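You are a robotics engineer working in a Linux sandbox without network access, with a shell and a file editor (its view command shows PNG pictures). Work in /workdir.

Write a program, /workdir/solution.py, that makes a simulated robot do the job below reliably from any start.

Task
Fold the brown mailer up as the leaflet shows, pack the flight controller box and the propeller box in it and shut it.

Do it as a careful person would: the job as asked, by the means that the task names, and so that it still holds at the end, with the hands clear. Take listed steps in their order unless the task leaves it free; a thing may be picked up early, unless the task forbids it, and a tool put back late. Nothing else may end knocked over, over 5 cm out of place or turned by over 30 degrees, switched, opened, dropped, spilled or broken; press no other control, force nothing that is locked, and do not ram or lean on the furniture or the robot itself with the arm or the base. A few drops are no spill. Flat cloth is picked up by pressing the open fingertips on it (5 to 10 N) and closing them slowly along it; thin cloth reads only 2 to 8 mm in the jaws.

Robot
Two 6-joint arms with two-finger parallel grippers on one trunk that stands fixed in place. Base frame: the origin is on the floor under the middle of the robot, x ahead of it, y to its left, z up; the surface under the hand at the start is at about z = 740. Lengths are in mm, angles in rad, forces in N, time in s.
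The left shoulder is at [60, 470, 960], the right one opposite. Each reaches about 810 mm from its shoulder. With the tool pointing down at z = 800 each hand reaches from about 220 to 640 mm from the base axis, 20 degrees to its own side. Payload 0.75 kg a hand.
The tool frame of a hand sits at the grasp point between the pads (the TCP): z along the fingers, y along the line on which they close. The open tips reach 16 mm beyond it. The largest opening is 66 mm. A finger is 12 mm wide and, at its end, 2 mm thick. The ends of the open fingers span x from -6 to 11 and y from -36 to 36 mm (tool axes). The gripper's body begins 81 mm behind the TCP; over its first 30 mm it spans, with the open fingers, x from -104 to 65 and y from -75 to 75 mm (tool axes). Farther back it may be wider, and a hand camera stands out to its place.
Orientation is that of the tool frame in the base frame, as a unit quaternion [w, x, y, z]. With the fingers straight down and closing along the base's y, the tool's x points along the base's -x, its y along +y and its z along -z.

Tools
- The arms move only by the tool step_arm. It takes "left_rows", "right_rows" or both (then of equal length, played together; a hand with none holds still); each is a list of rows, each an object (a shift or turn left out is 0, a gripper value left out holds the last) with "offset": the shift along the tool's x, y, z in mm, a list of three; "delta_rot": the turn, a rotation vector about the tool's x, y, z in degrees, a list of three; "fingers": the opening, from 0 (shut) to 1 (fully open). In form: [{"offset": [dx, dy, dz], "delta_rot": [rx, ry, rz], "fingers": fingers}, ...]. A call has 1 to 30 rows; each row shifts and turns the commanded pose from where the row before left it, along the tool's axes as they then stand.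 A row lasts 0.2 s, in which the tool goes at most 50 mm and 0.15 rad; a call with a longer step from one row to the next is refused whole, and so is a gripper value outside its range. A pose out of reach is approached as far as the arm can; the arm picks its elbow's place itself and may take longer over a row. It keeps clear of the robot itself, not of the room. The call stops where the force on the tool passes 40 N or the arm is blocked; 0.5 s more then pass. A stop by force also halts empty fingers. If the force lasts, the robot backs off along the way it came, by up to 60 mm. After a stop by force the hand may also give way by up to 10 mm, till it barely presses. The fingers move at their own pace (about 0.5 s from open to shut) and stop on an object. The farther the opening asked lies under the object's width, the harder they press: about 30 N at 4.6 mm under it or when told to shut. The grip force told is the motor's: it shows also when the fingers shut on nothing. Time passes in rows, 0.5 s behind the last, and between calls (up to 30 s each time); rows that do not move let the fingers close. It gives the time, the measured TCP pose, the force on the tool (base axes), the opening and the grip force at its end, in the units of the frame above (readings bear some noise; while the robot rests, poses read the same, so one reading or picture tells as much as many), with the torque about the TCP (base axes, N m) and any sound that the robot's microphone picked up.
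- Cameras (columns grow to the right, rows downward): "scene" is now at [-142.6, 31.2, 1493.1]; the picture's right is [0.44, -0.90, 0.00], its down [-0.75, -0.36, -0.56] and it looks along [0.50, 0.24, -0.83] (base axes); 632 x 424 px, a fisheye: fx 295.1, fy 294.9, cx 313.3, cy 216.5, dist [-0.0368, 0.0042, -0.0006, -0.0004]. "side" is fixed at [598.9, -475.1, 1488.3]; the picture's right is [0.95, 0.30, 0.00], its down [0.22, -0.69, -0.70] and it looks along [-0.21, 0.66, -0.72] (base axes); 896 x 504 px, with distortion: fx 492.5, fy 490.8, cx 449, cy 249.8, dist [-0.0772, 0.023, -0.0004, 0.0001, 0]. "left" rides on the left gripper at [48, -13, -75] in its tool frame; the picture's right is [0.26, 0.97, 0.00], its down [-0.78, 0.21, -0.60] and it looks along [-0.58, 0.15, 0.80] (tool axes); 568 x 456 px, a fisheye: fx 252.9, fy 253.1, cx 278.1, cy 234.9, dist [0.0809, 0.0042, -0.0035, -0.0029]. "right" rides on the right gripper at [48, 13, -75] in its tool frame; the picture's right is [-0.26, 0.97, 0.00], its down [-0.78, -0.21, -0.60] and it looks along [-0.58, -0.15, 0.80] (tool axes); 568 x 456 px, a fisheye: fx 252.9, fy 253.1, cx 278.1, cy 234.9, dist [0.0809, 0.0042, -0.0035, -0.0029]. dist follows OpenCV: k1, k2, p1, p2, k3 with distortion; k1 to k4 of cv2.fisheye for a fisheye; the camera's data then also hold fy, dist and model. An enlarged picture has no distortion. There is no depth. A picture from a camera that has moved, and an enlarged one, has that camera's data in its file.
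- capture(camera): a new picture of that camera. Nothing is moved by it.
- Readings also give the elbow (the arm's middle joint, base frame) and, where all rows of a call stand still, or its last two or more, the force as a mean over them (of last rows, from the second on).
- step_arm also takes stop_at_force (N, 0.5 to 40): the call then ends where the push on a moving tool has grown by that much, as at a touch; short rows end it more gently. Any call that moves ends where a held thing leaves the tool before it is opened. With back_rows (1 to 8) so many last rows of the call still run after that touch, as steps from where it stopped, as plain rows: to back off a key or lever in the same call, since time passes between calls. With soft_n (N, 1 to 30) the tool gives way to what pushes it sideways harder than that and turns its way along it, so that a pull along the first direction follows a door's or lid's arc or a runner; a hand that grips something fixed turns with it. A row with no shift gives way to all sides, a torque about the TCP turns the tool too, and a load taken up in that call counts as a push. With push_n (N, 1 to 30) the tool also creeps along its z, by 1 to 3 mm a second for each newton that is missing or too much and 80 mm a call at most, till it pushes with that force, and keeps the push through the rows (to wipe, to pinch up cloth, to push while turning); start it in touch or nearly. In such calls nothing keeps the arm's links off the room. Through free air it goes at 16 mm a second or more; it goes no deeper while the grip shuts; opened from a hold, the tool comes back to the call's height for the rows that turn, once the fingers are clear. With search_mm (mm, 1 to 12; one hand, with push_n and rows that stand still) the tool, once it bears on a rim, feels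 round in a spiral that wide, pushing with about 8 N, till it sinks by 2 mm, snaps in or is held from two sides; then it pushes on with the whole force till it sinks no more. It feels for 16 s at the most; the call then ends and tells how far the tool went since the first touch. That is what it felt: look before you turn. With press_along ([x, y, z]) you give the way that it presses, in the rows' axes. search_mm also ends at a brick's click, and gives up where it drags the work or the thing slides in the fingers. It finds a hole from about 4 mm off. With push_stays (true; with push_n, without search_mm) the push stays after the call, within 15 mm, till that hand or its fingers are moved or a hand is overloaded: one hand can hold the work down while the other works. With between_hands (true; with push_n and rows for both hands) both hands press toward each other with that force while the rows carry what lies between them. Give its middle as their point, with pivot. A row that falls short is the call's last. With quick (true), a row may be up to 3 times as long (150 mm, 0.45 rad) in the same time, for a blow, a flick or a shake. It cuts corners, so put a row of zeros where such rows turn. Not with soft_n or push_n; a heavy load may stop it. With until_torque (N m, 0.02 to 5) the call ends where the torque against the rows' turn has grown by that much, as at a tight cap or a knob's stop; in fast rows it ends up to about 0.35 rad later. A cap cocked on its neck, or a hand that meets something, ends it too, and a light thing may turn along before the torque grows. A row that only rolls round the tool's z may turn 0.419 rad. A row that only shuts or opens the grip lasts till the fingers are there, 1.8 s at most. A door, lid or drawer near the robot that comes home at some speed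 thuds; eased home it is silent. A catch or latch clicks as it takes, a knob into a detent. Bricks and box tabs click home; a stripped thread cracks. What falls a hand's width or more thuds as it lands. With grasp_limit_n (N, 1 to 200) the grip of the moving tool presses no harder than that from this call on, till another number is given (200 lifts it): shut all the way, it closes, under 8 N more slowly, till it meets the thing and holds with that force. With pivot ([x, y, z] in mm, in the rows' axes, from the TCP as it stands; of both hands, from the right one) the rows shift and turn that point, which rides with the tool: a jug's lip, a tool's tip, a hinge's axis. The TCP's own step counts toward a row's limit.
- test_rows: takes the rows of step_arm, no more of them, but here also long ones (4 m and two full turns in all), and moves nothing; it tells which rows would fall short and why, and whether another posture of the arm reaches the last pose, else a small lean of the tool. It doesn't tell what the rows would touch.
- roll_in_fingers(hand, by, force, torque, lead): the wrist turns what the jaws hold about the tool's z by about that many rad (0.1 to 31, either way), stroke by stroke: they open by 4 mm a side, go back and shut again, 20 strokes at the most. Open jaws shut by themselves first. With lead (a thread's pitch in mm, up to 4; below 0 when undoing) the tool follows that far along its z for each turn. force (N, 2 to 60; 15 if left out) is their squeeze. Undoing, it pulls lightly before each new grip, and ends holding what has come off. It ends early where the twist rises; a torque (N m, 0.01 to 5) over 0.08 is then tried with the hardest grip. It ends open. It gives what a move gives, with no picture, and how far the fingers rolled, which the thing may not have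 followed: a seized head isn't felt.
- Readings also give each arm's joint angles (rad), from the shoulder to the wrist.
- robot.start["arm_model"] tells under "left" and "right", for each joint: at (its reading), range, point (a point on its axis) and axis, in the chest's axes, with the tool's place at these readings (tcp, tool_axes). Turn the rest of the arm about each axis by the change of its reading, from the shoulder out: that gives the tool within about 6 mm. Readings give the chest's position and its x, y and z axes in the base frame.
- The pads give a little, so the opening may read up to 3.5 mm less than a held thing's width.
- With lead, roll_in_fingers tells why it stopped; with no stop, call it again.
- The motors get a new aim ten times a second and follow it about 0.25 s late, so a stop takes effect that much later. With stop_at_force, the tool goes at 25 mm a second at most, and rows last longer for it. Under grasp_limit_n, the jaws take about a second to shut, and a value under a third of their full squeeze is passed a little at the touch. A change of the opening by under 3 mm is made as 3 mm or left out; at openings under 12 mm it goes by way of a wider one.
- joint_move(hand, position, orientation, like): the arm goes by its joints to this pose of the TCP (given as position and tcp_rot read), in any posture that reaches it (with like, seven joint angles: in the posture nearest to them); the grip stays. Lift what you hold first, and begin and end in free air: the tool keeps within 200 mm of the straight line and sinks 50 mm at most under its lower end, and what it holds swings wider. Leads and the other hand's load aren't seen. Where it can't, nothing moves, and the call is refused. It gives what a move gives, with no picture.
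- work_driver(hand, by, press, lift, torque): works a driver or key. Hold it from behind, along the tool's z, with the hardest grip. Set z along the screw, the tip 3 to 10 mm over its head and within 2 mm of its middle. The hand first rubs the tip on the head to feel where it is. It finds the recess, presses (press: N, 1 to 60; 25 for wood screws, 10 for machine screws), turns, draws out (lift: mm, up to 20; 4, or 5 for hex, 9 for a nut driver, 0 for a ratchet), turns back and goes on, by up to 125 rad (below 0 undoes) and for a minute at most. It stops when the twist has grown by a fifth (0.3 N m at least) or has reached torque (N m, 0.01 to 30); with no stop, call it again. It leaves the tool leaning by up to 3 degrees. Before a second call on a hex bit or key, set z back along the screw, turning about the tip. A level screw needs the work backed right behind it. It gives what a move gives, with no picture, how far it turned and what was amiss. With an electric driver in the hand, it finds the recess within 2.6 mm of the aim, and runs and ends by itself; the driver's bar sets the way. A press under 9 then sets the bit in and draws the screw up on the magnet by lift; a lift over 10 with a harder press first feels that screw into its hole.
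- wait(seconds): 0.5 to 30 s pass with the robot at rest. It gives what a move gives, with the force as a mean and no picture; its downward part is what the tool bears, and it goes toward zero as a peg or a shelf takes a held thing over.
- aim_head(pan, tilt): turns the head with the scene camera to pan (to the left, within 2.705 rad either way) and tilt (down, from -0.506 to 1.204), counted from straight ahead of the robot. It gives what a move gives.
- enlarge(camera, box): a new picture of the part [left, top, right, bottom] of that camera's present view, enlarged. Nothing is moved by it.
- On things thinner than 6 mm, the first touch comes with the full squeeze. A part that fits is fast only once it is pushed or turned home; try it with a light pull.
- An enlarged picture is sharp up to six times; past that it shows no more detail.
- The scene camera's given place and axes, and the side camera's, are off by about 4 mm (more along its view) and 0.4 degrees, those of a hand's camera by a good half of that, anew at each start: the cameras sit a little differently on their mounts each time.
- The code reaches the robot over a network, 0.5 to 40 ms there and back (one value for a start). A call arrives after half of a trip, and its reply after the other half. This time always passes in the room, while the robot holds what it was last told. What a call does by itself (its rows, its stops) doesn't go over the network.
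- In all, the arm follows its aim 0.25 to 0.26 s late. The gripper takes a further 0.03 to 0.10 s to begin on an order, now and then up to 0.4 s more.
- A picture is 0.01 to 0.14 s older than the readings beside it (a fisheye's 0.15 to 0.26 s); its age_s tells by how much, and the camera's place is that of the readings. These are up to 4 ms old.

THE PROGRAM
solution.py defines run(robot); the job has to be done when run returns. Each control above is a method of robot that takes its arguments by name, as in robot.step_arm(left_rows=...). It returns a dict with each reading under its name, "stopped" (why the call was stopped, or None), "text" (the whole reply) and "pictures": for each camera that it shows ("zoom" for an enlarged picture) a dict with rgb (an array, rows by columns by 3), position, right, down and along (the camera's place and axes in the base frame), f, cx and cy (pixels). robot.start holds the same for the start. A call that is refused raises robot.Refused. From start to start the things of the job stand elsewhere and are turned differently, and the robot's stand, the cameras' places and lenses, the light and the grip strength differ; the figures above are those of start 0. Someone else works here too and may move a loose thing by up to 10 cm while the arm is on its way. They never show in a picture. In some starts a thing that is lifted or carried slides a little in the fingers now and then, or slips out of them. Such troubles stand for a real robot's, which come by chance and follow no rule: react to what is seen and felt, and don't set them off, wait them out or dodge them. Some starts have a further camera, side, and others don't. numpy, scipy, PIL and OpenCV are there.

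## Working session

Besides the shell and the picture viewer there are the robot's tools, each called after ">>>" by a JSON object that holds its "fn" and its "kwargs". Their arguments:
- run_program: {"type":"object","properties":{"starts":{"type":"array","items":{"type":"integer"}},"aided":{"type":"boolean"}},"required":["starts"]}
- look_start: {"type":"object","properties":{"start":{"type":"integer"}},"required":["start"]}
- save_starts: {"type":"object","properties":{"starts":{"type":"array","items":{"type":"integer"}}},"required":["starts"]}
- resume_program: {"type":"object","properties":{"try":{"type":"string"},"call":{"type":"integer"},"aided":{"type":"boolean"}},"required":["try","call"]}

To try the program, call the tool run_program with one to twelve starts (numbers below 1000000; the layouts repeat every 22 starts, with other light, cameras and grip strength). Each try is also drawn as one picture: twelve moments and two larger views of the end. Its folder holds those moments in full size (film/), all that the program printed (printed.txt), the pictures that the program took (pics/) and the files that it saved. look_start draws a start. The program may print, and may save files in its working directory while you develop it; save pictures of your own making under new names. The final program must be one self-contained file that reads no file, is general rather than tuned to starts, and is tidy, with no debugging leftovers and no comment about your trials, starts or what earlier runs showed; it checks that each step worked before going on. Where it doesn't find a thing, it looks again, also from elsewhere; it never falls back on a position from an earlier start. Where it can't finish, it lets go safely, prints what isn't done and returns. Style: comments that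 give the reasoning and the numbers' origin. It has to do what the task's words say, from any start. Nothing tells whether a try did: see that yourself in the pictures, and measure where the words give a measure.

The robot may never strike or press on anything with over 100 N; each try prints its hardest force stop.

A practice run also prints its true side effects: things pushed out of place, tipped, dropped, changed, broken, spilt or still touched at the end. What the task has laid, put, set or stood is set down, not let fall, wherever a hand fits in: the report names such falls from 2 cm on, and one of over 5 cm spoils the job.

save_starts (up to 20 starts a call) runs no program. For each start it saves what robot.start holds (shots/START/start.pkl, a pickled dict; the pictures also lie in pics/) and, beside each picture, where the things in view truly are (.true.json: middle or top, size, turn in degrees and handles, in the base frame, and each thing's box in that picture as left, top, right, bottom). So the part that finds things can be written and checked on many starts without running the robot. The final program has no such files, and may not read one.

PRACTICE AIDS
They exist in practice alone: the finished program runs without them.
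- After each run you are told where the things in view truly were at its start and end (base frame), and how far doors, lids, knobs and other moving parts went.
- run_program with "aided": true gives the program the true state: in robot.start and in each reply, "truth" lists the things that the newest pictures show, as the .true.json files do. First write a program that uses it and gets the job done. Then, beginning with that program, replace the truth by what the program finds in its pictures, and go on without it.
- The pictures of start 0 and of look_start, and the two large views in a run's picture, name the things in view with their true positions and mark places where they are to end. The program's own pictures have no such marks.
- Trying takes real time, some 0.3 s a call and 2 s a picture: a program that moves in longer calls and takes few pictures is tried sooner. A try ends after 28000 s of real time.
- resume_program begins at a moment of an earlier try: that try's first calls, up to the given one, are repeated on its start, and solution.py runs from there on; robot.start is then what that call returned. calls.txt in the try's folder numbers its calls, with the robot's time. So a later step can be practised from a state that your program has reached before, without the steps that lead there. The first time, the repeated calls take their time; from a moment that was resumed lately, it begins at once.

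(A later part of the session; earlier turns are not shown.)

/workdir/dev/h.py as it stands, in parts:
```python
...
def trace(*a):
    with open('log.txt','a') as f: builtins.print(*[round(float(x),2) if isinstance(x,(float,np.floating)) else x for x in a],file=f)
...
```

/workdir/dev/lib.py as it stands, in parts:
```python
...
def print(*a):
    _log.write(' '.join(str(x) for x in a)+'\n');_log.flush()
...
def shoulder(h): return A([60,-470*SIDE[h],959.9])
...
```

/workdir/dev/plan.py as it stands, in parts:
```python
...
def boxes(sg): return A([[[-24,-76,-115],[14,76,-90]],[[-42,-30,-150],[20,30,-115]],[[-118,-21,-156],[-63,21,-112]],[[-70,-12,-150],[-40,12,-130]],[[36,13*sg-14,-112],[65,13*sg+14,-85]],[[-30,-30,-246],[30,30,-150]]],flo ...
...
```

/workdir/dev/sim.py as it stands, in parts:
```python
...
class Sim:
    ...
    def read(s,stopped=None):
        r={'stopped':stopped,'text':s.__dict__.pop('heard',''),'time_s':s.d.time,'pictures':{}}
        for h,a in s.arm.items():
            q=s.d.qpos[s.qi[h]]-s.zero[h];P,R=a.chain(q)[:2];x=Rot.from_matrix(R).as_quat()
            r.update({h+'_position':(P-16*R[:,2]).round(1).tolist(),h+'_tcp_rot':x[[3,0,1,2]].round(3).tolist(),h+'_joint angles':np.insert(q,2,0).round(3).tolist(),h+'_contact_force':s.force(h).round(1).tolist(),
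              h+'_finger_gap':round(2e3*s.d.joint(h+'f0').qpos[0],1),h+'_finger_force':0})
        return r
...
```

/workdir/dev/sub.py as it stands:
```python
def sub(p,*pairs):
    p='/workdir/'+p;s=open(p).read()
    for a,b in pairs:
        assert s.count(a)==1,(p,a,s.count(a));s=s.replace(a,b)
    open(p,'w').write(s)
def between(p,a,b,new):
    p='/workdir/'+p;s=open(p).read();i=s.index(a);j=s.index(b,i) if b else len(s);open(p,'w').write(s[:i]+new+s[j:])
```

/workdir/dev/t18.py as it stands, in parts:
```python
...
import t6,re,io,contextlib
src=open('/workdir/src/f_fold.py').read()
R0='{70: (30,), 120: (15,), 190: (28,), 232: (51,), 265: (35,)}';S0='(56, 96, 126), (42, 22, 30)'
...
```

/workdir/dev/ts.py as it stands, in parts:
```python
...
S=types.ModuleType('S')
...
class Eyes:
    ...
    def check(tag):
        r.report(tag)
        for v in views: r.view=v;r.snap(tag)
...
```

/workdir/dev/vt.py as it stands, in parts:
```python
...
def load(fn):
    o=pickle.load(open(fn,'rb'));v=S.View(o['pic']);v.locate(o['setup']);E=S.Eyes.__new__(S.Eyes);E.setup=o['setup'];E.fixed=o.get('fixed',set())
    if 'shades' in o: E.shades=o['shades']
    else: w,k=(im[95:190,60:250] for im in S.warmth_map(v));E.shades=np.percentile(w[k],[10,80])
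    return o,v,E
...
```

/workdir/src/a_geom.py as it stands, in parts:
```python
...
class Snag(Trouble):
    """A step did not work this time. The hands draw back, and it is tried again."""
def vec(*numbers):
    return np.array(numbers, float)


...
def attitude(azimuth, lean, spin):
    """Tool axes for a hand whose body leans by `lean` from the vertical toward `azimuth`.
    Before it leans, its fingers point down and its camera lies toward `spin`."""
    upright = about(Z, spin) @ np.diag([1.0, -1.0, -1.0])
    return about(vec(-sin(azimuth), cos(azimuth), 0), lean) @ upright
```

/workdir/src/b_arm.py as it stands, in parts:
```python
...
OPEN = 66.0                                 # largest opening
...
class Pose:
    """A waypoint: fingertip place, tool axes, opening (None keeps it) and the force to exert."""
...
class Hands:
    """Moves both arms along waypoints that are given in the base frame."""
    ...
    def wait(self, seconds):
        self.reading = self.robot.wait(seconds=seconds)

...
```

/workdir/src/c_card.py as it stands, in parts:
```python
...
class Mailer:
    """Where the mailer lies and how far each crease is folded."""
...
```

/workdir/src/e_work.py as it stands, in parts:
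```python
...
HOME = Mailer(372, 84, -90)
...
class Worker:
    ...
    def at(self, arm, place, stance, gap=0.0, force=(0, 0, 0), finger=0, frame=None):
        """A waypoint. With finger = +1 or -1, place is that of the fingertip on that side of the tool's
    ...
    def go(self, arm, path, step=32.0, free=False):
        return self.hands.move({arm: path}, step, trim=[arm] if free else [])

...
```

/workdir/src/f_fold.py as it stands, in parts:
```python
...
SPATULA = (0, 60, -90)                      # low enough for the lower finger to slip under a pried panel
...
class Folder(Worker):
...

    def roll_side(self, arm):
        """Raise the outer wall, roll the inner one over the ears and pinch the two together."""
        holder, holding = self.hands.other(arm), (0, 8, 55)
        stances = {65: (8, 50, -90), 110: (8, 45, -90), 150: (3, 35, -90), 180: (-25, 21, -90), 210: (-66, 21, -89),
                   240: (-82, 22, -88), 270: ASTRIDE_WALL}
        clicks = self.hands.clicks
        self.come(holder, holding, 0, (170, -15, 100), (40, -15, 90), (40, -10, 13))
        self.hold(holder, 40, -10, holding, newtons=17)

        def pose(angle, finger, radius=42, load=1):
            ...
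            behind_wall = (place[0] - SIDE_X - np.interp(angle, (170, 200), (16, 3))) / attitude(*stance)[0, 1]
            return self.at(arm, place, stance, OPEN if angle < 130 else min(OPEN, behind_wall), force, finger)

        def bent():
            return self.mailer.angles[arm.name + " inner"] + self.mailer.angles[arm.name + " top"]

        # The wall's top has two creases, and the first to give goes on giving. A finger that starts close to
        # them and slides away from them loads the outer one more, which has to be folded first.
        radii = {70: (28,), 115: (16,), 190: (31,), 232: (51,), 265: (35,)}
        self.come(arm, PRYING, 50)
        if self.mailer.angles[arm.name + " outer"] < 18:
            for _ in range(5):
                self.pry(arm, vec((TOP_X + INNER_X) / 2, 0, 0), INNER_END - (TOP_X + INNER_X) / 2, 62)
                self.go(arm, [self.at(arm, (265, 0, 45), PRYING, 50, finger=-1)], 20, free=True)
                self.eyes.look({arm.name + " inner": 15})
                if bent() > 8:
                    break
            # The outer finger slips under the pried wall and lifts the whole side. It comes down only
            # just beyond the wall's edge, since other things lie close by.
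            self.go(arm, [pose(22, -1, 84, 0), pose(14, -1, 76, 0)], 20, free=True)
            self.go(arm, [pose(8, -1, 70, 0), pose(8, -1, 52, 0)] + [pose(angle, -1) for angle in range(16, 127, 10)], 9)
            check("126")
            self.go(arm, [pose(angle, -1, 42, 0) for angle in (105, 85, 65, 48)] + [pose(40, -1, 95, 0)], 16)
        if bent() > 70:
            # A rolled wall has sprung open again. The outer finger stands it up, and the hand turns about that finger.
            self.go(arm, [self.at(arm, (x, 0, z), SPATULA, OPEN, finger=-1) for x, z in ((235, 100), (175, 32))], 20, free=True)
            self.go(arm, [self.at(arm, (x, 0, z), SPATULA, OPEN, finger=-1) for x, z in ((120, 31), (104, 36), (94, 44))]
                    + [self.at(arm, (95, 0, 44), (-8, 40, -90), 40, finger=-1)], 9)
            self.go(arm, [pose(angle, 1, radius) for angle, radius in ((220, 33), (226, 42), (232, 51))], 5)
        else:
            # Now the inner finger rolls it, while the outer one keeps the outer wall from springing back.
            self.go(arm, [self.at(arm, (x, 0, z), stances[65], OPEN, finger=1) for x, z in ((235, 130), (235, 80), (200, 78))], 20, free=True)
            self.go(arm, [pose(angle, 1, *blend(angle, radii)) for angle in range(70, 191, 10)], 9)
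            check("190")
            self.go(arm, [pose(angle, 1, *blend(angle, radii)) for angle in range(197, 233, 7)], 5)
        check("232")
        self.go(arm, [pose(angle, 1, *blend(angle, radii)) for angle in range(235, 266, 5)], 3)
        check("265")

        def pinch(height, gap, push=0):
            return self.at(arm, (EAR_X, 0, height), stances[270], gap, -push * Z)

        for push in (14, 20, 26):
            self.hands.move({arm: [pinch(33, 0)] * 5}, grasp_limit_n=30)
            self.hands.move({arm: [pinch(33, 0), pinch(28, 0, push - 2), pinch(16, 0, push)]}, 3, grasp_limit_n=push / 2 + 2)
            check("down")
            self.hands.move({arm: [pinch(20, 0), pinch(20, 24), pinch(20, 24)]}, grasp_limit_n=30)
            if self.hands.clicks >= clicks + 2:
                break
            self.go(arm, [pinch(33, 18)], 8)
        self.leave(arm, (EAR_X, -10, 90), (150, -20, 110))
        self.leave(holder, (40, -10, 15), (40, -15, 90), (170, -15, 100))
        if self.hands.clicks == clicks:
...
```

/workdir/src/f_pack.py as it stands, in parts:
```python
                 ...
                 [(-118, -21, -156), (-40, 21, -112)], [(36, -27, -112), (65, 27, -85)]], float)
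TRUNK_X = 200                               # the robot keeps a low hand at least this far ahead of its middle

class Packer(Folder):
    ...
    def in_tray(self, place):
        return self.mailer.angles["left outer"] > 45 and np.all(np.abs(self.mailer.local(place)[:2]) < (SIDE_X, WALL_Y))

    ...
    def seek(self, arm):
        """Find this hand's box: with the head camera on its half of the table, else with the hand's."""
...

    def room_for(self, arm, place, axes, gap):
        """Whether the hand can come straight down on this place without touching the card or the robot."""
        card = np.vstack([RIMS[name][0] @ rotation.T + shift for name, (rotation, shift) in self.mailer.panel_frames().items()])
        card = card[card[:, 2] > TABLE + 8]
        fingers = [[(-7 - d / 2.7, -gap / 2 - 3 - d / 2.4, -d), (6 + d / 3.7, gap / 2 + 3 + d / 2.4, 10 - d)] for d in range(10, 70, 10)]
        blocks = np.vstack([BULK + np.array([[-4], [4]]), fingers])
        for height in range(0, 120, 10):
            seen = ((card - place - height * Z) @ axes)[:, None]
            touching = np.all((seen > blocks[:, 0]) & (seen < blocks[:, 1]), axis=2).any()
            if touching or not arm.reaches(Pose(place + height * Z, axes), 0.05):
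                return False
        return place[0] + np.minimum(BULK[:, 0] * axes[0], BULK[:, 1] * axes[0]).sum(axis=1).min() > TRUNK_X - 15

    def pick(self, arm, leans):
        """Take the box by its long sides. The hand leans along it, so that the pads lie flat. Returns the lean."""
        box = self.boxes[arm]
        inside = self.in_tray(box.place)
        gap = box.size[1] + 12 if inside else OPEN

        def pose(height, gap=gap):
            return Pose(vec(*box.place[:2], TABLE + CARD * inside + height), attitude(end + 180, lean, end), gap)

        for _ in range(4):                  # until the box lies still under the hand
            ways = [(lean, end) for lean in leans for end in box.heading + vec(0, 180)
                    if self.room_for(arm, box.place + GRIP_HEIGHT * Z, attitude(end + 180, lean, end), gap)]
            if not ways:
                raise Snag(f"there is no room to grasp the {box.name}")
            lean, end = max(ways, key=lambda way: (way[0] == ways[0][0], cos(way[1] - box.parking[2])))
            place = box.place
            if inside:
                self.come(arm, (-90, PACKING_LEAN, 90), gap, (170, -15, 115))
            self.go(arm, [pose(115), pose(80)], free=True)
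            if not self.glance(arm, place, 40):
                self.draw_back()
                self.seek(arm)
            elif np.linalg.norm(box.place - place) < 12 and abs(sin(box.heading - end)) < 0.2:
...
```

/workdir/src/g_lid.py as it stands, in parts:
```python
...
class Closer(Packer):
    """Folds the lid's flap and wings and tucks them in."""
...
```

```bash
cd /workdir/dev; cat ts.py; cat > t31.py <<'E'
from ts import S,np,types
import pickle,sys
S.trace=S.check=S.keep=lambda *a,**k:None
st=pickle.load(open('/workdir/shots/0/start.pkl','rb'))
H=S.Hands(types.SimpleNamespace(start=st));E=types.SimpleNamespace(mailer=None);F=S.Closer(H,E)
def tray(lid): return {'front':90,'back':90,'lid':lid}|{f'{s} {p}':a for s in('left','right') for p,a in(('outer',90),('top',81),('inner',99),('front ear',90),('back ear',90))}
def ok(arm,x,y,h,leans=(14,-14,25,-25,35)):
    return any(F.room_for(arm,S.vec(x,y,746),S.attitude(e+180,l,e),66) for l in leans for e in(h,h+180))
for arm,xs,ys,hs in((F.right,range(660,240,-25),range(-20,-240,-20),(0,45,90,135)),):
  print('   ',''.join(f'{y:6}' for y in ys))
  for x in xs:
    row=''
    for y in ys:
        c=''
        for h in hs:
            r='#'
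            for k,a in enumerate((0,45,90)):
                E.mailer=S.Mailer(379,66+a*arm.side,-90,tray(-25))
                if ok(arm,x,y,h): r='.12'[k];break
            c+=r
        row+='  '+c
    print(x,row,flush=True)
E
time timeout 500 python3 t31.py
```

```text
"""helpers for stand-in runs"""
import types,time,sys,glob;sys.path.insert(0,'/workdir/dev')
import numpy as np;np.set_printoptions(precision=1,suppress=True)
S=types.ModuleType('S')
for fn in sorted(glob.glob('/workdir/src/[a-y]_*.py')): exec(compile(open(fn).read(),fn,'exec'),S.__dict__)
from sim import Sim
S.ab=lambda n:''.join(w[0] for w in n.split()).upper() if ' ' in n else n
class Eyes:
    def __init__(s,r): s.r=r;s.look()
    def look(s,*a,**k): s.mailer=s.r.mailer();return s.mailer
    hand_view=head_view=lambda *a:None
    look_at_blank=look
    def fix(s,a): pass
def setup(views=((-60,35),),quiet=False,**kw):
    r=Sim(S,**kw);H=S.Hands(r);F=[c for c in S.__dict__.values() if isinstance(c,type) and issubclass(c,S.Worker)][-1](H,Eyes(r))
    def check(tag):
        r.report(tag)
        for v in views: r.view=v;r.snap(tag)
    S.check=check;S.trace=(lambda *a:None) if quiet else (lambda *a:print('   ',*a))
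    return r,H,F
def attempt(r,*steps,cols=4):
    t=time.time()
    try:
        for s in steps: s()
    except Exception as e:
        import traceback;traceback.print_exc(limit=-3);S.check('ERR')
    r.save(cols=cols);print('real',round(time.time()-t,1),'calls',r.ncall)
       -20   -40   -60   -80  -100  -120  -140  -160  -180  -200  -220
660   ####  ####  ####  ####  ####  #.##  ..##  ..##  ..##  ..##  ..##
635   ####  ####  ####  #.##  #.##  ..##  ..##  ..##  ..##  ..##  ..##
610   ####  #.##  #.##  1.##  1.##  ..##  ..##  ..##  ...#  ...#  ....
585   ####  #1##  1.##  ..##  ...#  ...#  ...#  ...#  ....  ....  ....
560   #2##  #2##  11.#  1..#  ...#  ...#  ...#  ....  ....  ....  ....
535   ##1#  #2.#  12.#  11.#  1..#  ...1  ....  ....  ....  ....  ....
510   ##2#  #21#  221#  21.#  21..  1...  1...  ....  ....  ....  ....
485   #22#  #21#  221#  21.1  11..  1...  ....  ....  ....  ....  ....
460   #22#  2212  2211  11.1  11..  ....  ....  ....  ....  ....  ....
435   2122  2112  1111  11.1  ...1  ....  ....  ....  ....  ....  ....
410   2222  2112  1111  1..1  ...1  ....  ....  ....  ....  ....  ....
385   2212  21.2  11.1  1..1  ....  ....  ....  ....  ....  ....  ....
360   2212  21.1  11.1  1...  ....  ....  ....  ....  ....  ....  ....
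335   2111  21.1  1..1  1...  ....  ....  ....  ....  ....  ....  ....
310   .111  ...1  ...1  ....  ....  ....  ....  ....  ....  ....  ....
285   ..11  ...1  ...1  ....  ....  ....  ....  ....  ....  ....  ....
260   .1#1  ..#1  ..#.  ..#.  ..#.  ..#.  ..#.  ..#.  ..#.  ..#.  ..#.
real	0m9.852s
user	0m9.798s
sys	0m0.100s
```

```bash
cd /workdir; grep -H "moving the [fp]\|putting" runs/0[45]*/printed.txt | sed 's#runs/##; s#/printed.txt:moving the##' | sort | uniq -c | cut -c1-170 | head -50; echo; cat runs/05[57]_*/printed.txt | sed -E 's/[0-9]+/N/g' | sort | uniq -c | sort -rn | cut -c1-200
```

```text
      1 048_start16 propeller box: the propeller box is not in the fingers
      1 048_start7 propeller box: the propeller box is not in the fingers
      1 050_start5 flight controller box: stopped in row 7 (right hand): the held thing left the tool; the commanded pose is now the measured one
      1 050_start5 flight controller box: the right hand cannot reach [378.  68. 828.]
      1 050_start5 flight controller box: the right hand cannot reach [379.  67. 828.]
      2 050_start5 flight controller box: the right hand cannot reach [379.  68. 828.]
      1 050_start5 flight controller box: the right hand cannot reach [380.  68. 828.]
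      1 050_start5 flight controller box: the right hand cannot reach [382.  67. 828.]
      3 050_start5/printed.txt:putting the flight controller box back: the right hand cannot reach [376.  69. 828.]
      1 050_start7 propeller box: the propeller box is not in the fingers
      1 050_start9 flight controller box: stopped in row 8 (right hand): the held thing left the tool; the commanded pose is now the measured one
      1 050_start9 flight controller box: the right hand cannot reach [375.  67. 749.]
      4 050_start9 flight controller box: the right hand cannot reach [376.  67. 749.]
      1 052_start11 flight controller box: a finger has come down on top of the flight controller box
      1 052_start18 flight controller box: the flight controller box is not in the fingers
      1 052_start4 propeller box: the propeller box is not in the fingers
      1 054_start36 propeller box: the propeller box is not in the fingers
      1 054_start42 propeller box: the propeller box is not in the fingers
      1 055_start105 propeller box: the propeller box is not in the fingers
      1 055_start107 propeller box: the propeller box is not in the fingers
      1 056_start13 propeller box: a finger has come down on top of the propeller box
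      1 056_start31 flight controller box: the flight controller box is not in the fingers
      1 057_start200 flight controller box: the flight controller box is not in the fingers
      6 057_start200 flight controller box: there is no room to grasp the flight controller box

     19 The mailer is folded, packed and shut.
     15 locking the left side wall: the tabs did not click
      6 moving the flight controller box: there is no room to grasp the flight controller box
      3 raising the front wall: stopped in row N (left hand): the force on the tool passed its limit at N N (the readings are from after the stop); the commanded pose is now the measured one
      3 Stopped, because locking the left side wall did not work in N tries. Not done: lock the side walls; pack the two boxes; fold the flap and the wings; shut the lid.
      2 moving the propeller box: the propeller box is not in the fingers
      1 shutting the lid: stopped in row N (left hand): the force on the tool passed its limit at N N (the readings are from after the stop); the commanded pose is now the measured one
      1 moving the flight controller box: the flight controller box is not in the fingers
      1 Stopped, because the mailer is no longer seen. Not done: shut the lid.
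      1 Stopped, because the flight controller box could not be moved. Not done: pack the two boxes; fold the flap and the wings; shut the lid.
```

```bash
cd /workdir/dev; sed -e 's/for arm,xs,ys,hs in.*/for arm,xs,ys,hs in((F.left,range(560,240,-25),range(620,180,-25),(56,101,146,11)),):/' t31.py > t32.py; timeout 500 python3 t32.py; cat t24.py | head -40
```

```text
       620   595   570   545   520   495   470   445   420   395   370   345   320   295   270   245   220   195
560   ....  ....  ....  ....  ....  ....  ....  ....  ....  ....  ....  ....  ....  ....  ....  ....  ...1  ..12
535   ....  ....  ....  ....  ....  ....  ....  ....  ....  ....  ....  ....  ....  ....  ....  ....  ....  ..2.
510   ....  ....  ....  ....  ....  ....  ....  ....  ....  ....  ....  ....  ....  ....  ....  ..1.  ..11  .121
485   ....  ....  ....  ....  ....  ....  ....  ....  ....  ....  ....  ....  ....  ....  ....  ..1.  ..11  1121
460   ....  ....  ....  ....  ....  ....  ....  ....  ....  ....  ....  ....  ....  ....  ....  ...1  ..11  1112
435   ....  ....  ....  ....  ....  ....  ....  ....  ....  ....  ....  ....  ....  ....  ....  ..1.  1.11  1121
410   ....  ....  ....  ....  ....  ....  ....  ....  ....  ....  ....  ....  ....  ....  ..1.  ..1.  1.21  1.21
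385   ....  ....  ....  ....  ....  ....  ....  ....  ....  ....  ....  ....  ....  ....  ....  ....  ..11  1.11
360   ....  ....  ....  ....  ....  ....  ....  ....  ....  ....  ....  ....  ....  ....  ....  ....  ....  1.11
335   ....  ....  ....  ....  ....  ....  ....  ....  ....  ....  ....  ....  ....  ....  ....  ....  ....  ..11
310   ....  ....  ....  ....  ....  ....  ....  ....  ....  ....  ....  ....  ....  ....  ....  ....  ....  ...1
285   ....  ....  ....  ....  ....  ....  ....  ....  ....  ....  ....  ....  ....  ....  ....  ....  ....  ....
260   ....  ....  ....  ....  ....  ....  ....  ....  ....  ....  ....  ....  ....  ....  ....  ....  ....  ....
from ts import *
import sys
for hold in eval(sys.argv[1]):
    S.BACK=S.BACK._replace(holding=hold);print('==',hold)
    r,H,F=setup(pose=(372,84,-90),quiet=True);S.D=types.SimpleNamespace(stage=lambda n:0)
    for n in('lid','flap'): r.m.dof_armature[r.m.joint(n).dofadr[0]]=5e-5
    def report(tag):
        M=r.mailer();print(f'[{tag}] M({M.origin[0]:.0f},{M.origin[1]:.0f},{M.heading:.0f})',' '.join(f'{S.ab(n)}={M.angles[n]:.0f}' for n in('back','lid','flap','left wing','right wing')),
          '| hits',', '.join(f'{a}~{b.replace("c ","")} {v:.1f}' for (a,b),v in r.hits.items() if v>.02 and a[0]=='r'),'| NEAR',', '.join(f'{a}~{b.replace("c ","")} {v:.0f}' for (a,b),v in r.near.items()));r.hits={};r.near={}
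    r.report=report;F.go_away(*F.arms)
    attempt(r,F.lift_back_wall,lambda:S.check('lifted'),F.eyes.look,lambda:F.fold_wall(S.BACK,57),lambda:S.check('done'),cols=4)
```

```bash
cd /workdir; cat > /tmp/e1.py <<'E'
import sys;sys.path.insert(0,'/workdir/dev')
from sub import sub
sub('src/f_fold.py',
('''            # A rolled wall has sprung open again. The outer finger stands it up, and the hand turns about that finger.
            self.go(arm, [self.at(arm, (x, 0, z), SPATULA, OPEN, finger=-1) for x, z in ((235, 100), (175, 32))], 20, free=True)
            self.go(arm, [self.at(arm, (x, 0, z), SPATULA, OPEN, finger=-1) for x, z in ((120, 31), (104, 36), (94, 44))]
                    + [self.at(arm, (95, 0, 44), (-8, 40, -90), 40, finger=-1)], 9)
''','''            self.flatten_top(arm)
            self.go(arm, [self.at(arm, (95, 0, 44), (-8, 40, -90), 40, finger=-1)], 9)
'''),
('''    def roll_side(self, arm):
''','''    def flatten_top(self, arm):
        """A rolled wall has sprung open, because its top was not folded far enough for the tabs to go home.
        The outer finger stands it up, and the pad of the inner one presses the ridge down. The top is under
        7 mm wide, so that takes some 25 N."""
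        def pose(x, z, lean=60, gap=OPEN, push=0):
            return self.at(arm, (x, 0, z), (0, lean, -90), gap, -push * vec(0.15, 0, 1), finger=-1)

        self.go(arm, [pose(235, 100), pose(175, 32)], 20, free=True)
        self.go(arm, [pose(120, 31), pose(104, 36), pose(94, 44), pose(94, 47, 65, 32), pose(94, 47, 65, 32)], 9)
        check("up")
        self.go(arm, [pose(94, 40, 65, 32, 3), pose(94, 33, 65, 32, 27)], 3)
        self.hands.wait(5)
        check("ridge")
        self.go(arm, [pose(94, 36, 65, 32, 3), pose(94, 46, 65, 32)], 5)
        check("off")

    def roll_side(self, arm):
'''),
('190: (31,), 232','190: (24,), 232'),
('''        for push in (14, 20, 26):
''','''        for grip in (9, 14, 20):            # the pads slide down the wall and take its inner half along
'''),
('''pinch(28, 0, push - 2), pinch(16, 0, push)]}, 3, grasp_limit_n=push / 2 + 2)''','''pinch(28, 0, 1.3 * grip), pinch(16, 0, 1.3 * grip + 2)]}, 3, grasp_limit_n=grip)'''),
)
sub('src/f_pack.py',
('''    def pick(self, arm, leans):
''','''    def rake(self, arm, goal=None):
        """Draw a box that is too close to the card or too far off into the open. Two fingertips press on
        its top, and the hand leans as far as it has to, to its own side or toward the shoulder."""
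        box, gap = self.boxes[arm], 24
        ends = [place + box.size[2] * Z for place in (box.place, self.at(arm, CLEARING, (0, 0, 0), frame=HOME).place if goal is None else goal)]
        for lean in () if self.in_tray(box.place) else (25, 36, 47):
            for azimuth in -arm.side * vec(120, 90, 145, 60):
                axes = attitude(azimuth, lean, azimuth)
                if all(self.room_for(arm, place, axes, gap) for place in ends):
                    trace("rake", ends[0], lean, azimuth)
                    self.go(arm, [Pose(ends[0] + height * Z, axes, gap) for height in (110, 12)], 24, free=True)
                    self.go(arm, [Pose(place, axes, gap, -8 * Z) for place in ends], 6)
                    check("raked")
                    return self.go(arm, [Pose(ends[1] + height * Z, axes, gap) for height in (2, 90)], 16, free=True)
        raise Snag(f"there is no room to grasp the {box.name}")

    def pick(self, arm, leans):
'''),
('''                raise Snag(f"there is no room to grasp the {box.name}")
            lean, end = max''','''                self.rake(arm)
                self.seek(arm)
                continue
            lean, end = max'''),
('''TRUNK_X = 200 ''','''CLEARING = (224, 98, 0)                     # here, beside the mailer at HOME, a box can be grasped however it is turned
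TRUNK_X = 200 '''),
)
E
python3 /tmp/e1.py; cd dev; cat > t33.py <<'E'
exec(open('t31.py').read().split('for arm,xs')[0])
def rk(arm,x,y):
    ends=[S.vec(x,y,758),F.at(arm,S.CLEARING,(0,0,0),frame=S.HOME).place+18*S.Z]
    for k,lean in enumerate((25,36,47)):
        for az in -arm.side*S.vec(120,90,145,60):
            if all(F.room_for(arm,p,S.attitude(az,lean,az),24) for p in ends): return 'abc'[k]
    return '#'
for lid in(-30,-10):
 E.mailer=S.Mailer(379,66,-90,tray(lid))
 for arm,xs,ys,h in((F.right,range(660,240,-25),range(0,-200,-20),0),(F.left,range(510,240,-50),range(285,165,-20),56)):
  print('   ',''.join(f'{y:5}' for y in ys))
  for x in xs: print(x,''.join(f"{''.join('.' if ok(arm,x,y,h+d) else rk(arm,x,y) for d in(0,90)):>5}" for y in ys),flush=True)
print([[ok(a,*F.at(a,S.CLEARING,(0,0,0),frame=S.HOME).place[:2]+d,h) for h in range(0,180,15)].count(False) for a in F.arms for d in((0,0),(10,10),(-10,10),(0,-10))])
E
timeout 550 python3 t33.py
```

```text
        0  -20  -40  -60  -80 -100 -120 -140 -160 -180
660    ##   ##   ##   ##   ##   cc   cc   .b   .a   .a
635    ##   ##   ##   cc   bb   bb   .a   .a   .a   .a
610    ##   cc   bb   bb   aa   aa   .a   .a   .a   ..
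585    ##   ##   ##   aa   aa   ..   ..   ..   ..   ..
560    ##   ##   cc   b.   a.   ..   ..   ..   ..   ..
535    ##   ##   cc   b.   a.   a.   ..   ..   ..   ..
510    ##   ##   ##   cc   a.   a.   a.   a.   ..   ..
485    ##   ##   ##   ##   aa   a.   a.   ..   ..   ..
460    ##   ##   ##   ##   aa   a.   ..   ..   ..   ..
435    ##   ##   ##   aa   a.   ..   ..   ..   ..   ..
410    ##   ##   cc   aa   a.   ..   ..   ..   ..   ..
385    ##   ##   c.   a.   a.   ..   ..   ..   ..   ..
360    ##   ##   a.   a.   a.   ..   ..   ..   ..   ..
335    ##   ##   a.   a.   a.   ..   ..   ..   ..   ..
310    .#   .#   ..   ..   ..   ..   ..   ..   ..   ..
285    .a   .a   ..   ..   ..   ..   ..   ..   ..   ..
260    .a   .a   .a   .a   .a   .a   .a   .a   .a   .a
      285  265  245  225  205  185
510    ..   ..   .a   .a   .b   .b
460    ..   ..   ..   ..   ##   ##
410    ..   ..   .a   aa   aa   aa
360    ..   ..   ..   ..   .a   aa
310    ..   ..   ..   ..   ..   ..
260    ..   ..   ..   ..   ..   ..
        0  -20  -40  -60  -80 -100 -120 -140 -160 -180
660    ##   ##   ##   ##   ##   cc   cc   .b   .a   .a
635    ##   ##   ##   cc   bb   bb   .a   .a   .a   .a
610    ##   cc   bb   bb   aa   .a   .a   .a   .a   ..
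585    cc   bb   aa   aa   .a   ..   ..   ..   ..   ..
560    ##   aa   aa   a.   a.   ..   ..   ..   ..   ..
535    cc   b.   a.   a.   a.   ..   ..   ..   ..   ..
510    ##   ##   cc   a.   a.   a.   ..   ..   ..   ..
485    ##   ##   ##   bb   a.   a.   a.   ..   ..   ..
460    ##   ##   ##   ##   b.   a.   ..   ..   ..   ..
435    ##   ##   ##   ##   b.   a.   ..   ..   ..   ..
410    ##   ##   ##   cc   a.   ..   ..   ..   ..   ..
385    ##   ##   cc   a.   a.   ..   ..   ..   ..   ..
360    ##   ##   a.   a.   a.   ..   ..   ..   ..   ..
335    ##   ##   a.   a.   a.   ..   ..   ..   ..   ..
310    .#   .#   ..   ..   ..   ..   ..   ..   ..   ..
285    .a   .a   ..   ..   ..   ..   ..   ..   ..   ..
260    .a   .a   .a   .a   .a   .a   .a   .a   .a   .a
      285  265  245  225  205  185
510    ..   ..   ..   ..   ..   ..
460    ..   ..   .a   .a   .b   ##
410    ..   ..   .a   aa   aa   bb
360    ..   ..   ..   ..   aa   aa
310    ..   ..   ..   ..   ..   ..
260    ..   ..   ..   ..   ..   ..
[0, 0, 0, 0, 0, 0, 0, 0]
```

```bash
cd /workdir; cat > /tmp/e2.py <<'E'
import sys;sys.path.insert(0,'/workdir/dev')
from sub import sub
sub('src/f_pack.py',
('''    def room_for(self, arm, place, axes, gap):
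        """Whether the hand can come straight down on this place without touching the card or the robot."""
''','''    def room_for(self, arm, place, axes, gap, way=Z):
        """Whether the hand can come down this way on a place without touching the card or the robot."""
'''),
('((card - place - height * Z) @ axes)','((card - place - height * way) @ axes)'),
('Pose(place + height * Z, axes), 0.05)','Pose(place + height * way, axes), 0.05)'),
('''                if all(self.room_for(arm, place, axes, gap) for place in ends):
''','''                if all(self.room_for(arm, place, axes, gap, -axes[:, 2]) for place in ends):
'''),
('''[Pose(ends[0] + height * Z, axes, gap) for height in (110, 12)], 24''','''[Pose(ends[0] - back * axes[:, 2] + 5 * Z, axes, gap) for back in (110, 8)], 24'''),
)
E
python3 /tmp/e2.py; cd dev; sed -i 's/S.attitude(az,lean,az),24)/S.attitude(az,lean,az),24,-S.attitude(az,lean,az)[:,2])/' t33.py; timeout 550 python3 t33.py; sed -n 1,200p sim.py | grep -n "def \|box" | head -40; cat t27.py t28.py| head -60
```

```text
        0  -20  -40  -60  -80 -100 -120 -140 -160 -180
660    ##   ##   ##   ##   ##   cc   cc   .b   .a   .a
635    ##   ##   ##   cc   bb   bb   .a   .a   .a   .a
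610    ##   cc   bb   bb   aa   aa   .a   .a   .a   ..
585    ##   ##   cc   aa   aa   ..   ..   ..   ..   ..
560    ##   ##   cc   b.   a.   ..   ..   ..   ..   ..
535    ##   cc   bb   a.   a.   a.   ..   ..   ..   ..
510    ##   cc   cc   bb   a.   a.   a.   a.   ..   ..
485    ##   ##   cc   bb   aa   a.   a.   ..   ..   ..
460    ##   ##   cc   bb   aa   a.   ..   ..   ..   ..
435    ##   ##   cc   aa   a.   ..   ..   ..   ..   ..
410    ##   ##   bb   aa   a.   ..   ..   ..   ..   ..
385    ##   ##   b.   a.   a.   ..   ..   ..   ..   ..
360    ##   ##   a.   a.   a.   ..   ..   ..   ..   ..
335    ##   ##   a.   a.   a.   ..   ..   ..   ..   ..
310    .#   .#   ..   ..   ..   ..   ..   ..   ..   ..
285    .a   .a   ..   ..   ..   ..   ..   ..   ..   ..
260    .a   .a   .a   .a   .a   .a   .a   .a   .a   .a
      285  265  245  225  205  185
510    ..   ..   .a   .a   .b   .b
460    ..   ..   ..   ..   aa   bb
410    ..   ..   .a   aa   aa   aa
360    ..   ..   ..   ..   .a   aa
310    ..   ..   ..   ..   ..   ..
260    ..   ..   ..   ..   ..   ..
        0  -20  -40  -60  -80 -100 -120 -140 -160 -180
660    ##   ##   ##   ##   ##   cc   cc   .b   .a   .a
635    ##   ##   ##   cc   bb   bb   .a   .a   .a   .a
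610    ##   cc   bb   bb   aa   .a   .a   .a   .a   ..
585    cc   bb   aa   aa   .a   ..   ..   ..   ..   ..
560    ##   ##   aa   a.   a.   ..   ..   ..   ..   ..
535    cc   b.   a.   a.   a.   ..   ..   ..   ..   ..
510    ##   cc   bb   a.   a.   a.   ..   ..   ..   ..
485    ##   cc   bb   aa   a.   a.   a.   ..   ..   ..
460    ##   ##   cc   bb   b.   a.   ..   ..   ..   ..
435    ##   ##   cc   bb   b.   a.   ..   ..   ..   ..
410    ##   ##   bb   aa   a.   ..   ..   ..   ..   ..
385    ##   ##   bb   a.   a.   ..   ..   ..   ..   ..
360    ##   ##   a.   a.   a.   ..   ..   ..   ..   ..
335    ##   ##   a.   a.   a.   ..   ..   ..   ..   ..
310    .#   .#   ..   ..   ..   ..   ..   ..   ..   ..
285    .a   .a   ..   ..   ..   ..   ..   ..   ..   ..
260    .a   .a   .a   .a   .a   .a   .a   .a   .a   .a
      285  265  245  225  205  185
510    ..   ..   ..   ..   ..   ..
460    ..   ..   .a   .a   .b   cc
410    ..   ..   .a   aa   aa   bb
360    ..   ..   ..   ..   aa   aa
310    ..   ..   ..   ..   ..   ..
260    ..   ..   ..   ..   ..   ..
[0, 0, 0, 0, 0, 0, 0, 0]
5:def f(v,k=1e-3): return ' '.join('%.6g'%(x*k) for x in np.ravel(v))
8:    def __init__(s,S,pose=(375,90,-90),angles=None,rest=None,kc=1.0,mu=1.0,mut=.45,seed=0,zero_err=0,neg=-90,boxes=None,hands=None,fixed=True):
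10:        def hull(name,pts,cls,extra=''):
12:        def box(name,lo,hi,cls):
13:            lo,hi=A(lo,float),A(hi,float);return f'<geom name="{name}" type="box" pos="{f((lo+hi)/2)}" size="{f(abs(hi-lo)/2)}" class="{cls}"/>'
15:        def panel(n):
24:            if n in('base','front','back','lid') or n.endswith(('outer','top')): g=box('c '+n,[*lo,0],[*hi,2.8],'card')
40:<body name="{h}" gravcomp="1" pos="0 0 .216">{box(h+" rail",[-24,-76,-115],[14,76,-90],"arm")}{box(h+" motor",[-42,-30,-150],[20,30,-115],"arm")}{box(h+" d405",[-118,-21,-156],[-63,21,-112],"arm")}{box(h+" mount",[-70,-12,-150],[-40,12,-130],"arm")}
41:{box(h+" fisheye",[36,13*sg-14,-112],[65,13*sg+14,-85],"arm")}{fing}</body></body></body></body>'''
43:        for i,(size,(x,y,a)) in enumerate(zip(((68,52,18),(92,40,18)),boxes or((520,-150,0),(450,480,0)))):
44:            bx+=f'<body name="box{i}" pos="{f([x,y,749.05])}" euler="0 0 {a}"><freejoint/><geom name="c box{i}" type="box" size="{f(A(size)/2)}" class="card" rgba=".2 {.4+.4*i} {.9-.6*i} 1" density="600"/></body>'
48:<worldbody>{box("table",[228-60*0,-900,700],[900,700,740],"room")}{box("plate",[-200,-420,780],[170,420,833],"room")}{box("packs",[236,-360,740],[392,-215,758],"room")}
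71:    def setq(s,h,q): s.d.ctrl[s.ai[h]]=q+s.zero[h]+s.S.SAG*s.arm[h].chain(q)[3]/1000
72:    def ang(s): return dict(zip(s.S.CREASES,np.degrees(s.d.qpos[s.ci])))
73:    def mailer(s):
75:    def tick(s):
101:    def run(s,T):
103:    def force(s,h):
106:    def read(s,stopped=None):
113:    def step_arm(s,left_rows=None,right_rows=None,**kw):
133:    def wait(s,seconds): s.ncall+=1;s.run(seconds);return s.read()
134:    def aim_head(s,**k): s.ncall+=1;return s.read()
135:    def report(s,tag=''):
141:    def snap(s,tag='',W=300,H=240,half=210):
150:    def save(s,path='/workdir/view/s.png',cols=4):
from t8 import *
import t6,pickle
o=pickle.load(open(sorted(glob.glob('/workdir/runs/050_start14/side*.pkl'))[0],'rb'));v=S.View.__new__(S.View);a=S.Arm.__new__(S.Arm);a.name,a.side,a.shoulder='right',1,S.vec(60,-470,960)
v.picture,v.arm,v.q,v.read_tool=o['pic'],a,o['q'],o['read_tool'];v.rgb=S.gaussian_filter(o['pic']['rgb'].astype(np.float32),(.7,.7,0));v.warmth=v.rgb[...,0]-v.rgb[...,2];v.light=v.rgb.mean(2);v.columns=slice(12,24);v.locate(o['setup'])
E=S.Eyes.__new__(S.Eyes);E.setup,E.shades,E.fixed=o['setup'],o['shades'],o['fixed']
r,H,F=tray(pose=(373,68,-90),a=t6.a|{'lid':-22,'flap':69,'left wing':98,'right wing':98},quiet=True,boxes=((372,38,0),(372,99,0)));fake(r,F)
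for i in(0,1): r.d.qpos[r.m.jnt_qposadr[r.m.body(f'box{i}').jntadr[0]]+2]+=.003
F.locked=list(F.arms);F.eyes.hand_view=lambda a:v;F.eyes.refine=lambda m,view,loose:E.refine(S.Mailer(*o['est']),view,loose) if r.mailer().angles['lid']<0 else (r.mailer(),.6)
S.trace=lambda *a:print('  ',*a)
F.come(F.left,S.IN_TRAY,0);attempt(r,F.shut,F.draw_back)
from ts import *
import sys
for hold,span,spot in eval(sys.argv[1]):
    S.FRONT=S.FRONT._replace(holding=hold,span=span,spot=spot);print('==',hold,span,spot)
    r,H,F=setup(pose=(374,84,-90),quiet=True,angles={'back':84,'lid':-27,'front':68,'left back ear':-26,'right back ear':-34},views=((-90,25),(180,20)));S.D=types.SimpleNamespace(stage=lambda n:0)
    for n in('lid','flap'): r.m.dof_armature[r.m.joint(n).dofadr[0]]=5e-5
    F.go_away(*F.arms)
    attempt(r,lambda:F.fold_wall(S.FRONT,53),lambda:S.check('done'),cols=4)
```

```bash
cd /workdir/dev; cat t6.py | head -30; cat t8.py | head -30; grep -l roll_side t*.py; sed -n 8,14p sim.py; sed -n 50,70p sim.py
```

```text
from ts import *
import mujoco
a={'back':88,'front':88,'lid':-18,'left wing':18}
for sd in('left','right'):
    a|={f'{sd} outer':90,f'{sd} top':90,f'{sd} inner':90}
    for e in('front','back'): a[f'{sd} {e} ear']=90
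def tray(pose=(374,80,-92),a=a,**k):
    r,H,F=setup(pose=pose,angles=a,**k)
    for n in a:
        if n in('lid','flap') or 'wing' in n: continue
        j=r.m.joint(n);r.m.jnt_range[j.id]=np.radians([a[n]-.2,a[n]+.2]);r.d.qpos[j.qposadr[0]]=np.radians(a[n]);r.rest[S.CREASES.index(n)]=a[n]
        if 'ear' in n: g=r.m.geom('c '+n).id;r.m.geom_contype[g]=r.m.geom_conaffinity[g]=0
    F.go_away(*F.arms);F.eyes.look()
    rep=r.report
    def report(tag):
        M=r.mailer();print(f'[{tag}] t{r.d.time:.0f} M({M.origin[0]:.0f},{M.origin[1]:.0f},{M.heading:.0f}) tilt{M.tilt:.0f}',' '.join(f'{S.ab(n)}={M.angles[n]:.0f}' for n in('lid','flap','left wing','right wing')),
          '| hits',', '.join(f'{a}~{b.replace("c ","")} {v:.1f}' for (a,b),v in r.hits.items() if v>.02),'| NEAR',', '.join(f'{a}~{b.replace("c ","")} {v:.0f}' for (a,b),v in r.near.items()));r.hits={};r.near={}
    r.report=report
    return r,H,F
if __name__=='__main__':
    r,H,F=tray()
    attempt(r,F.fold_lid_parts,F.tuck,cols=5)
# stand-in: parking and packing from all layouts
from t7 import *
import json,sys
def lay(n):
    T={}
    for f in glob.glob(f'/workdir/shots/{n}/pics/*.true.json'):
        for x in json.load(open(f))['things']: T[x['name']]=x
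    return [(*T[k]['centre'][:2],T[k]['yaw']) for k in('brown mailer','flight controller box','propeller box')]
def fake(r,F):
    def find(box,view,middle,reach):
        b=r.d.body('box%d'%list(F.boxes.values()).index(box));R=b.xmat.reshape(3,3);box.place=b.xpos*1e3-9*S.Z;box.heading=np.degrees(np.arctan2(R[1,0],R[0,0]));return True
    S.Box.find=find;S.keep=lambda *a:None
    S.Box.match=lambda box,view,middle,*a:(1,middle,0)
    F.eyes.head_view=lambda *a:None;F.eyes.hand_view=lambda *a:types.SimpleNamespace(picture={'rgb':0})
    S.D=types.SimpleNamespace(r=types.SimpleNamespace(truth=lambda:(0,0,0)),stage=lambda n:None,save=lambda *a:None);S.Hands.grip=lambda s,a:10
    ck=S.check;S.check=lambda tag,**k:ck(tag)
    for n in('lid','flap'): r.m.dof_armature[r.m.joint(n).dofadr[0]]=5e-5
if __name__=='__main__':
  for n in map(int,sys.argv[1:]):
    M,a,b=lay(n);print('== layout',n,a,b)
    r,H,F=setup(pose=(M[0]+4,M[1],M[2]),boxes=(a,b),quiet=True);fake(r,F)
    S.trace=lambda *a:print('  ',*a) if a[0] in('pick','SNAG') else None
    for arm in(F.right,F.left):
        try: F.move_box(arm)
        except Exception as e: print('ERR',repr(e))
    r.report('parked')
t10.py
t16.py
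t17.py
t18.py
t9.py
    def __init__(s,S,pose=(375,90,-90),angles=None,rest=None,kc=1.0,mu=1.0,mut=.45,seed=0,zero_err=0,neg=-90,boxes=None,hands=None,fixed=True):
        s.S=S;s.rng=np.random.default_rng(seed);A=np.array;assets=[];s.neg=neg
        def hull(name,pts,cls,extra=''):
            assets.append(f'<mesh name="{name}" vertex="{f(pts)}"/>');return f'<geom name="{name}" type="mesh" mesh="{name}" class="{cls}" {extra}/>'
        def box(name,lo,hi,cls):
            lo,hi=A(lo,float),A(hi,float);return f'<geom name="{name}" type="box" pos="{f((lo+hi)/2)}" size="{f(abs(hi-lo)/2)}" class="{cls}"/>'
        s.len={}
<equality>{"".join(f'<joint joint1="{h}f0" joint2="{h}f1" solref="0.004 1" solimp=".99 .999 .001"/>' for h in("left","right"))}</equality>
<contact>{"".join(f'<exclude body1="base" body2="{h}"/>' for h in("front","back","left outer","right outer"))}{"".join(f'<exclude body1="{h} outer" body2="{h} inner"/>' for h in("left","right"))}</contact></mujoco>'''
        s.m=m=mujoco.MjModel.from_xml_string(xml);s.d=d=mujoco.MjData(m)
        s.gn=[m.geom(i).name for i in range(m.ngeom)]
        for i,n in enumerate(s.gn):
            if n.startswith('left '): m.geom_contype[i]=2;m.geom_conaffinity[i]=1|4
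            elif n.startswith('right '): m.geom_contype[i]=4;m.geom_conaffinity[i]=1|2
            g=m.geom_bodyid==b;m.body_contype[b]=np.bitwise_or.reduce(m.geom_contype[g]);m.body_conaffinity[b]=np.bitwise_or.reduce(m.geom_conaffinity[g])
        s.ci=A([m.joint(n).qposadr[0] for n in S.CREASES]);s.rest=A([(rest or angles or {}).get(n,0.) for n in S.CREASES],float)
        d.qpos[s.ci]=np.radians([(angles or {}).get(n,0) for n in S.CREASES])
        s.top=np.where(s.rest>1,np.maximum(s.rest/.58,s.rest/.62+16),0);s.cj=A([m.joint(n).id for n in S.CREASES]);s.cd=m.jnt_dofadr[s.cj];s.My=A([s.len[n] for n in S.CREASES])*.95e-3*kc
        s.arm={};s.cmd={};s.qi={};s.ai={};s.zero={};s.fing={};s.aim={}
        for h,p in(('left',(380,350,1000)),('right',(300,-60,980))):
            a=S.Arm.__new__(S.Arm);a.name=h;a.side=1 if h=='right' else -1;a.shoulder=A([60,-470*a.side,960.]);s.arm[h]=a
            s.cmd[h]=(A(p,float),np.diag([-1.,1,-1]));q=a.solve(*s.cmd[h]);s.qi[h]=[m.joint(f'{h}{i}').qposadr[0] for i in range(6)];s.ai[h]=[m.actuator(f'{h}{i}').id for i in range(6)]
            s.zero[h]=s.rng.normal(size=6)*A([1.5,1.5,2,4,4,6])/1000*zero_err;d.qpos[s.qi[h]]=q;s.aim[h]=q;s.setq(h,q);s.fing[h]=33.
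            for k in(0,1): d.joint(f'{h}f{k}').qpos=.033;d.actuator(f'{h}f{k}').ctrl=.033
        s.fgoal=dict(s.fing);s.hits={};s.near={};s.frames=[];s.film=0;s.view=(-60,35);s.latched=set();s.ncall=0;s.peak=0
        s.body=[i for i,n in enumerate(s.gn) if n.startswith(('left ','right ')) and 'finger' not in n and 'upper' not in n]
        s.run(.6);s.start=s.read()
```

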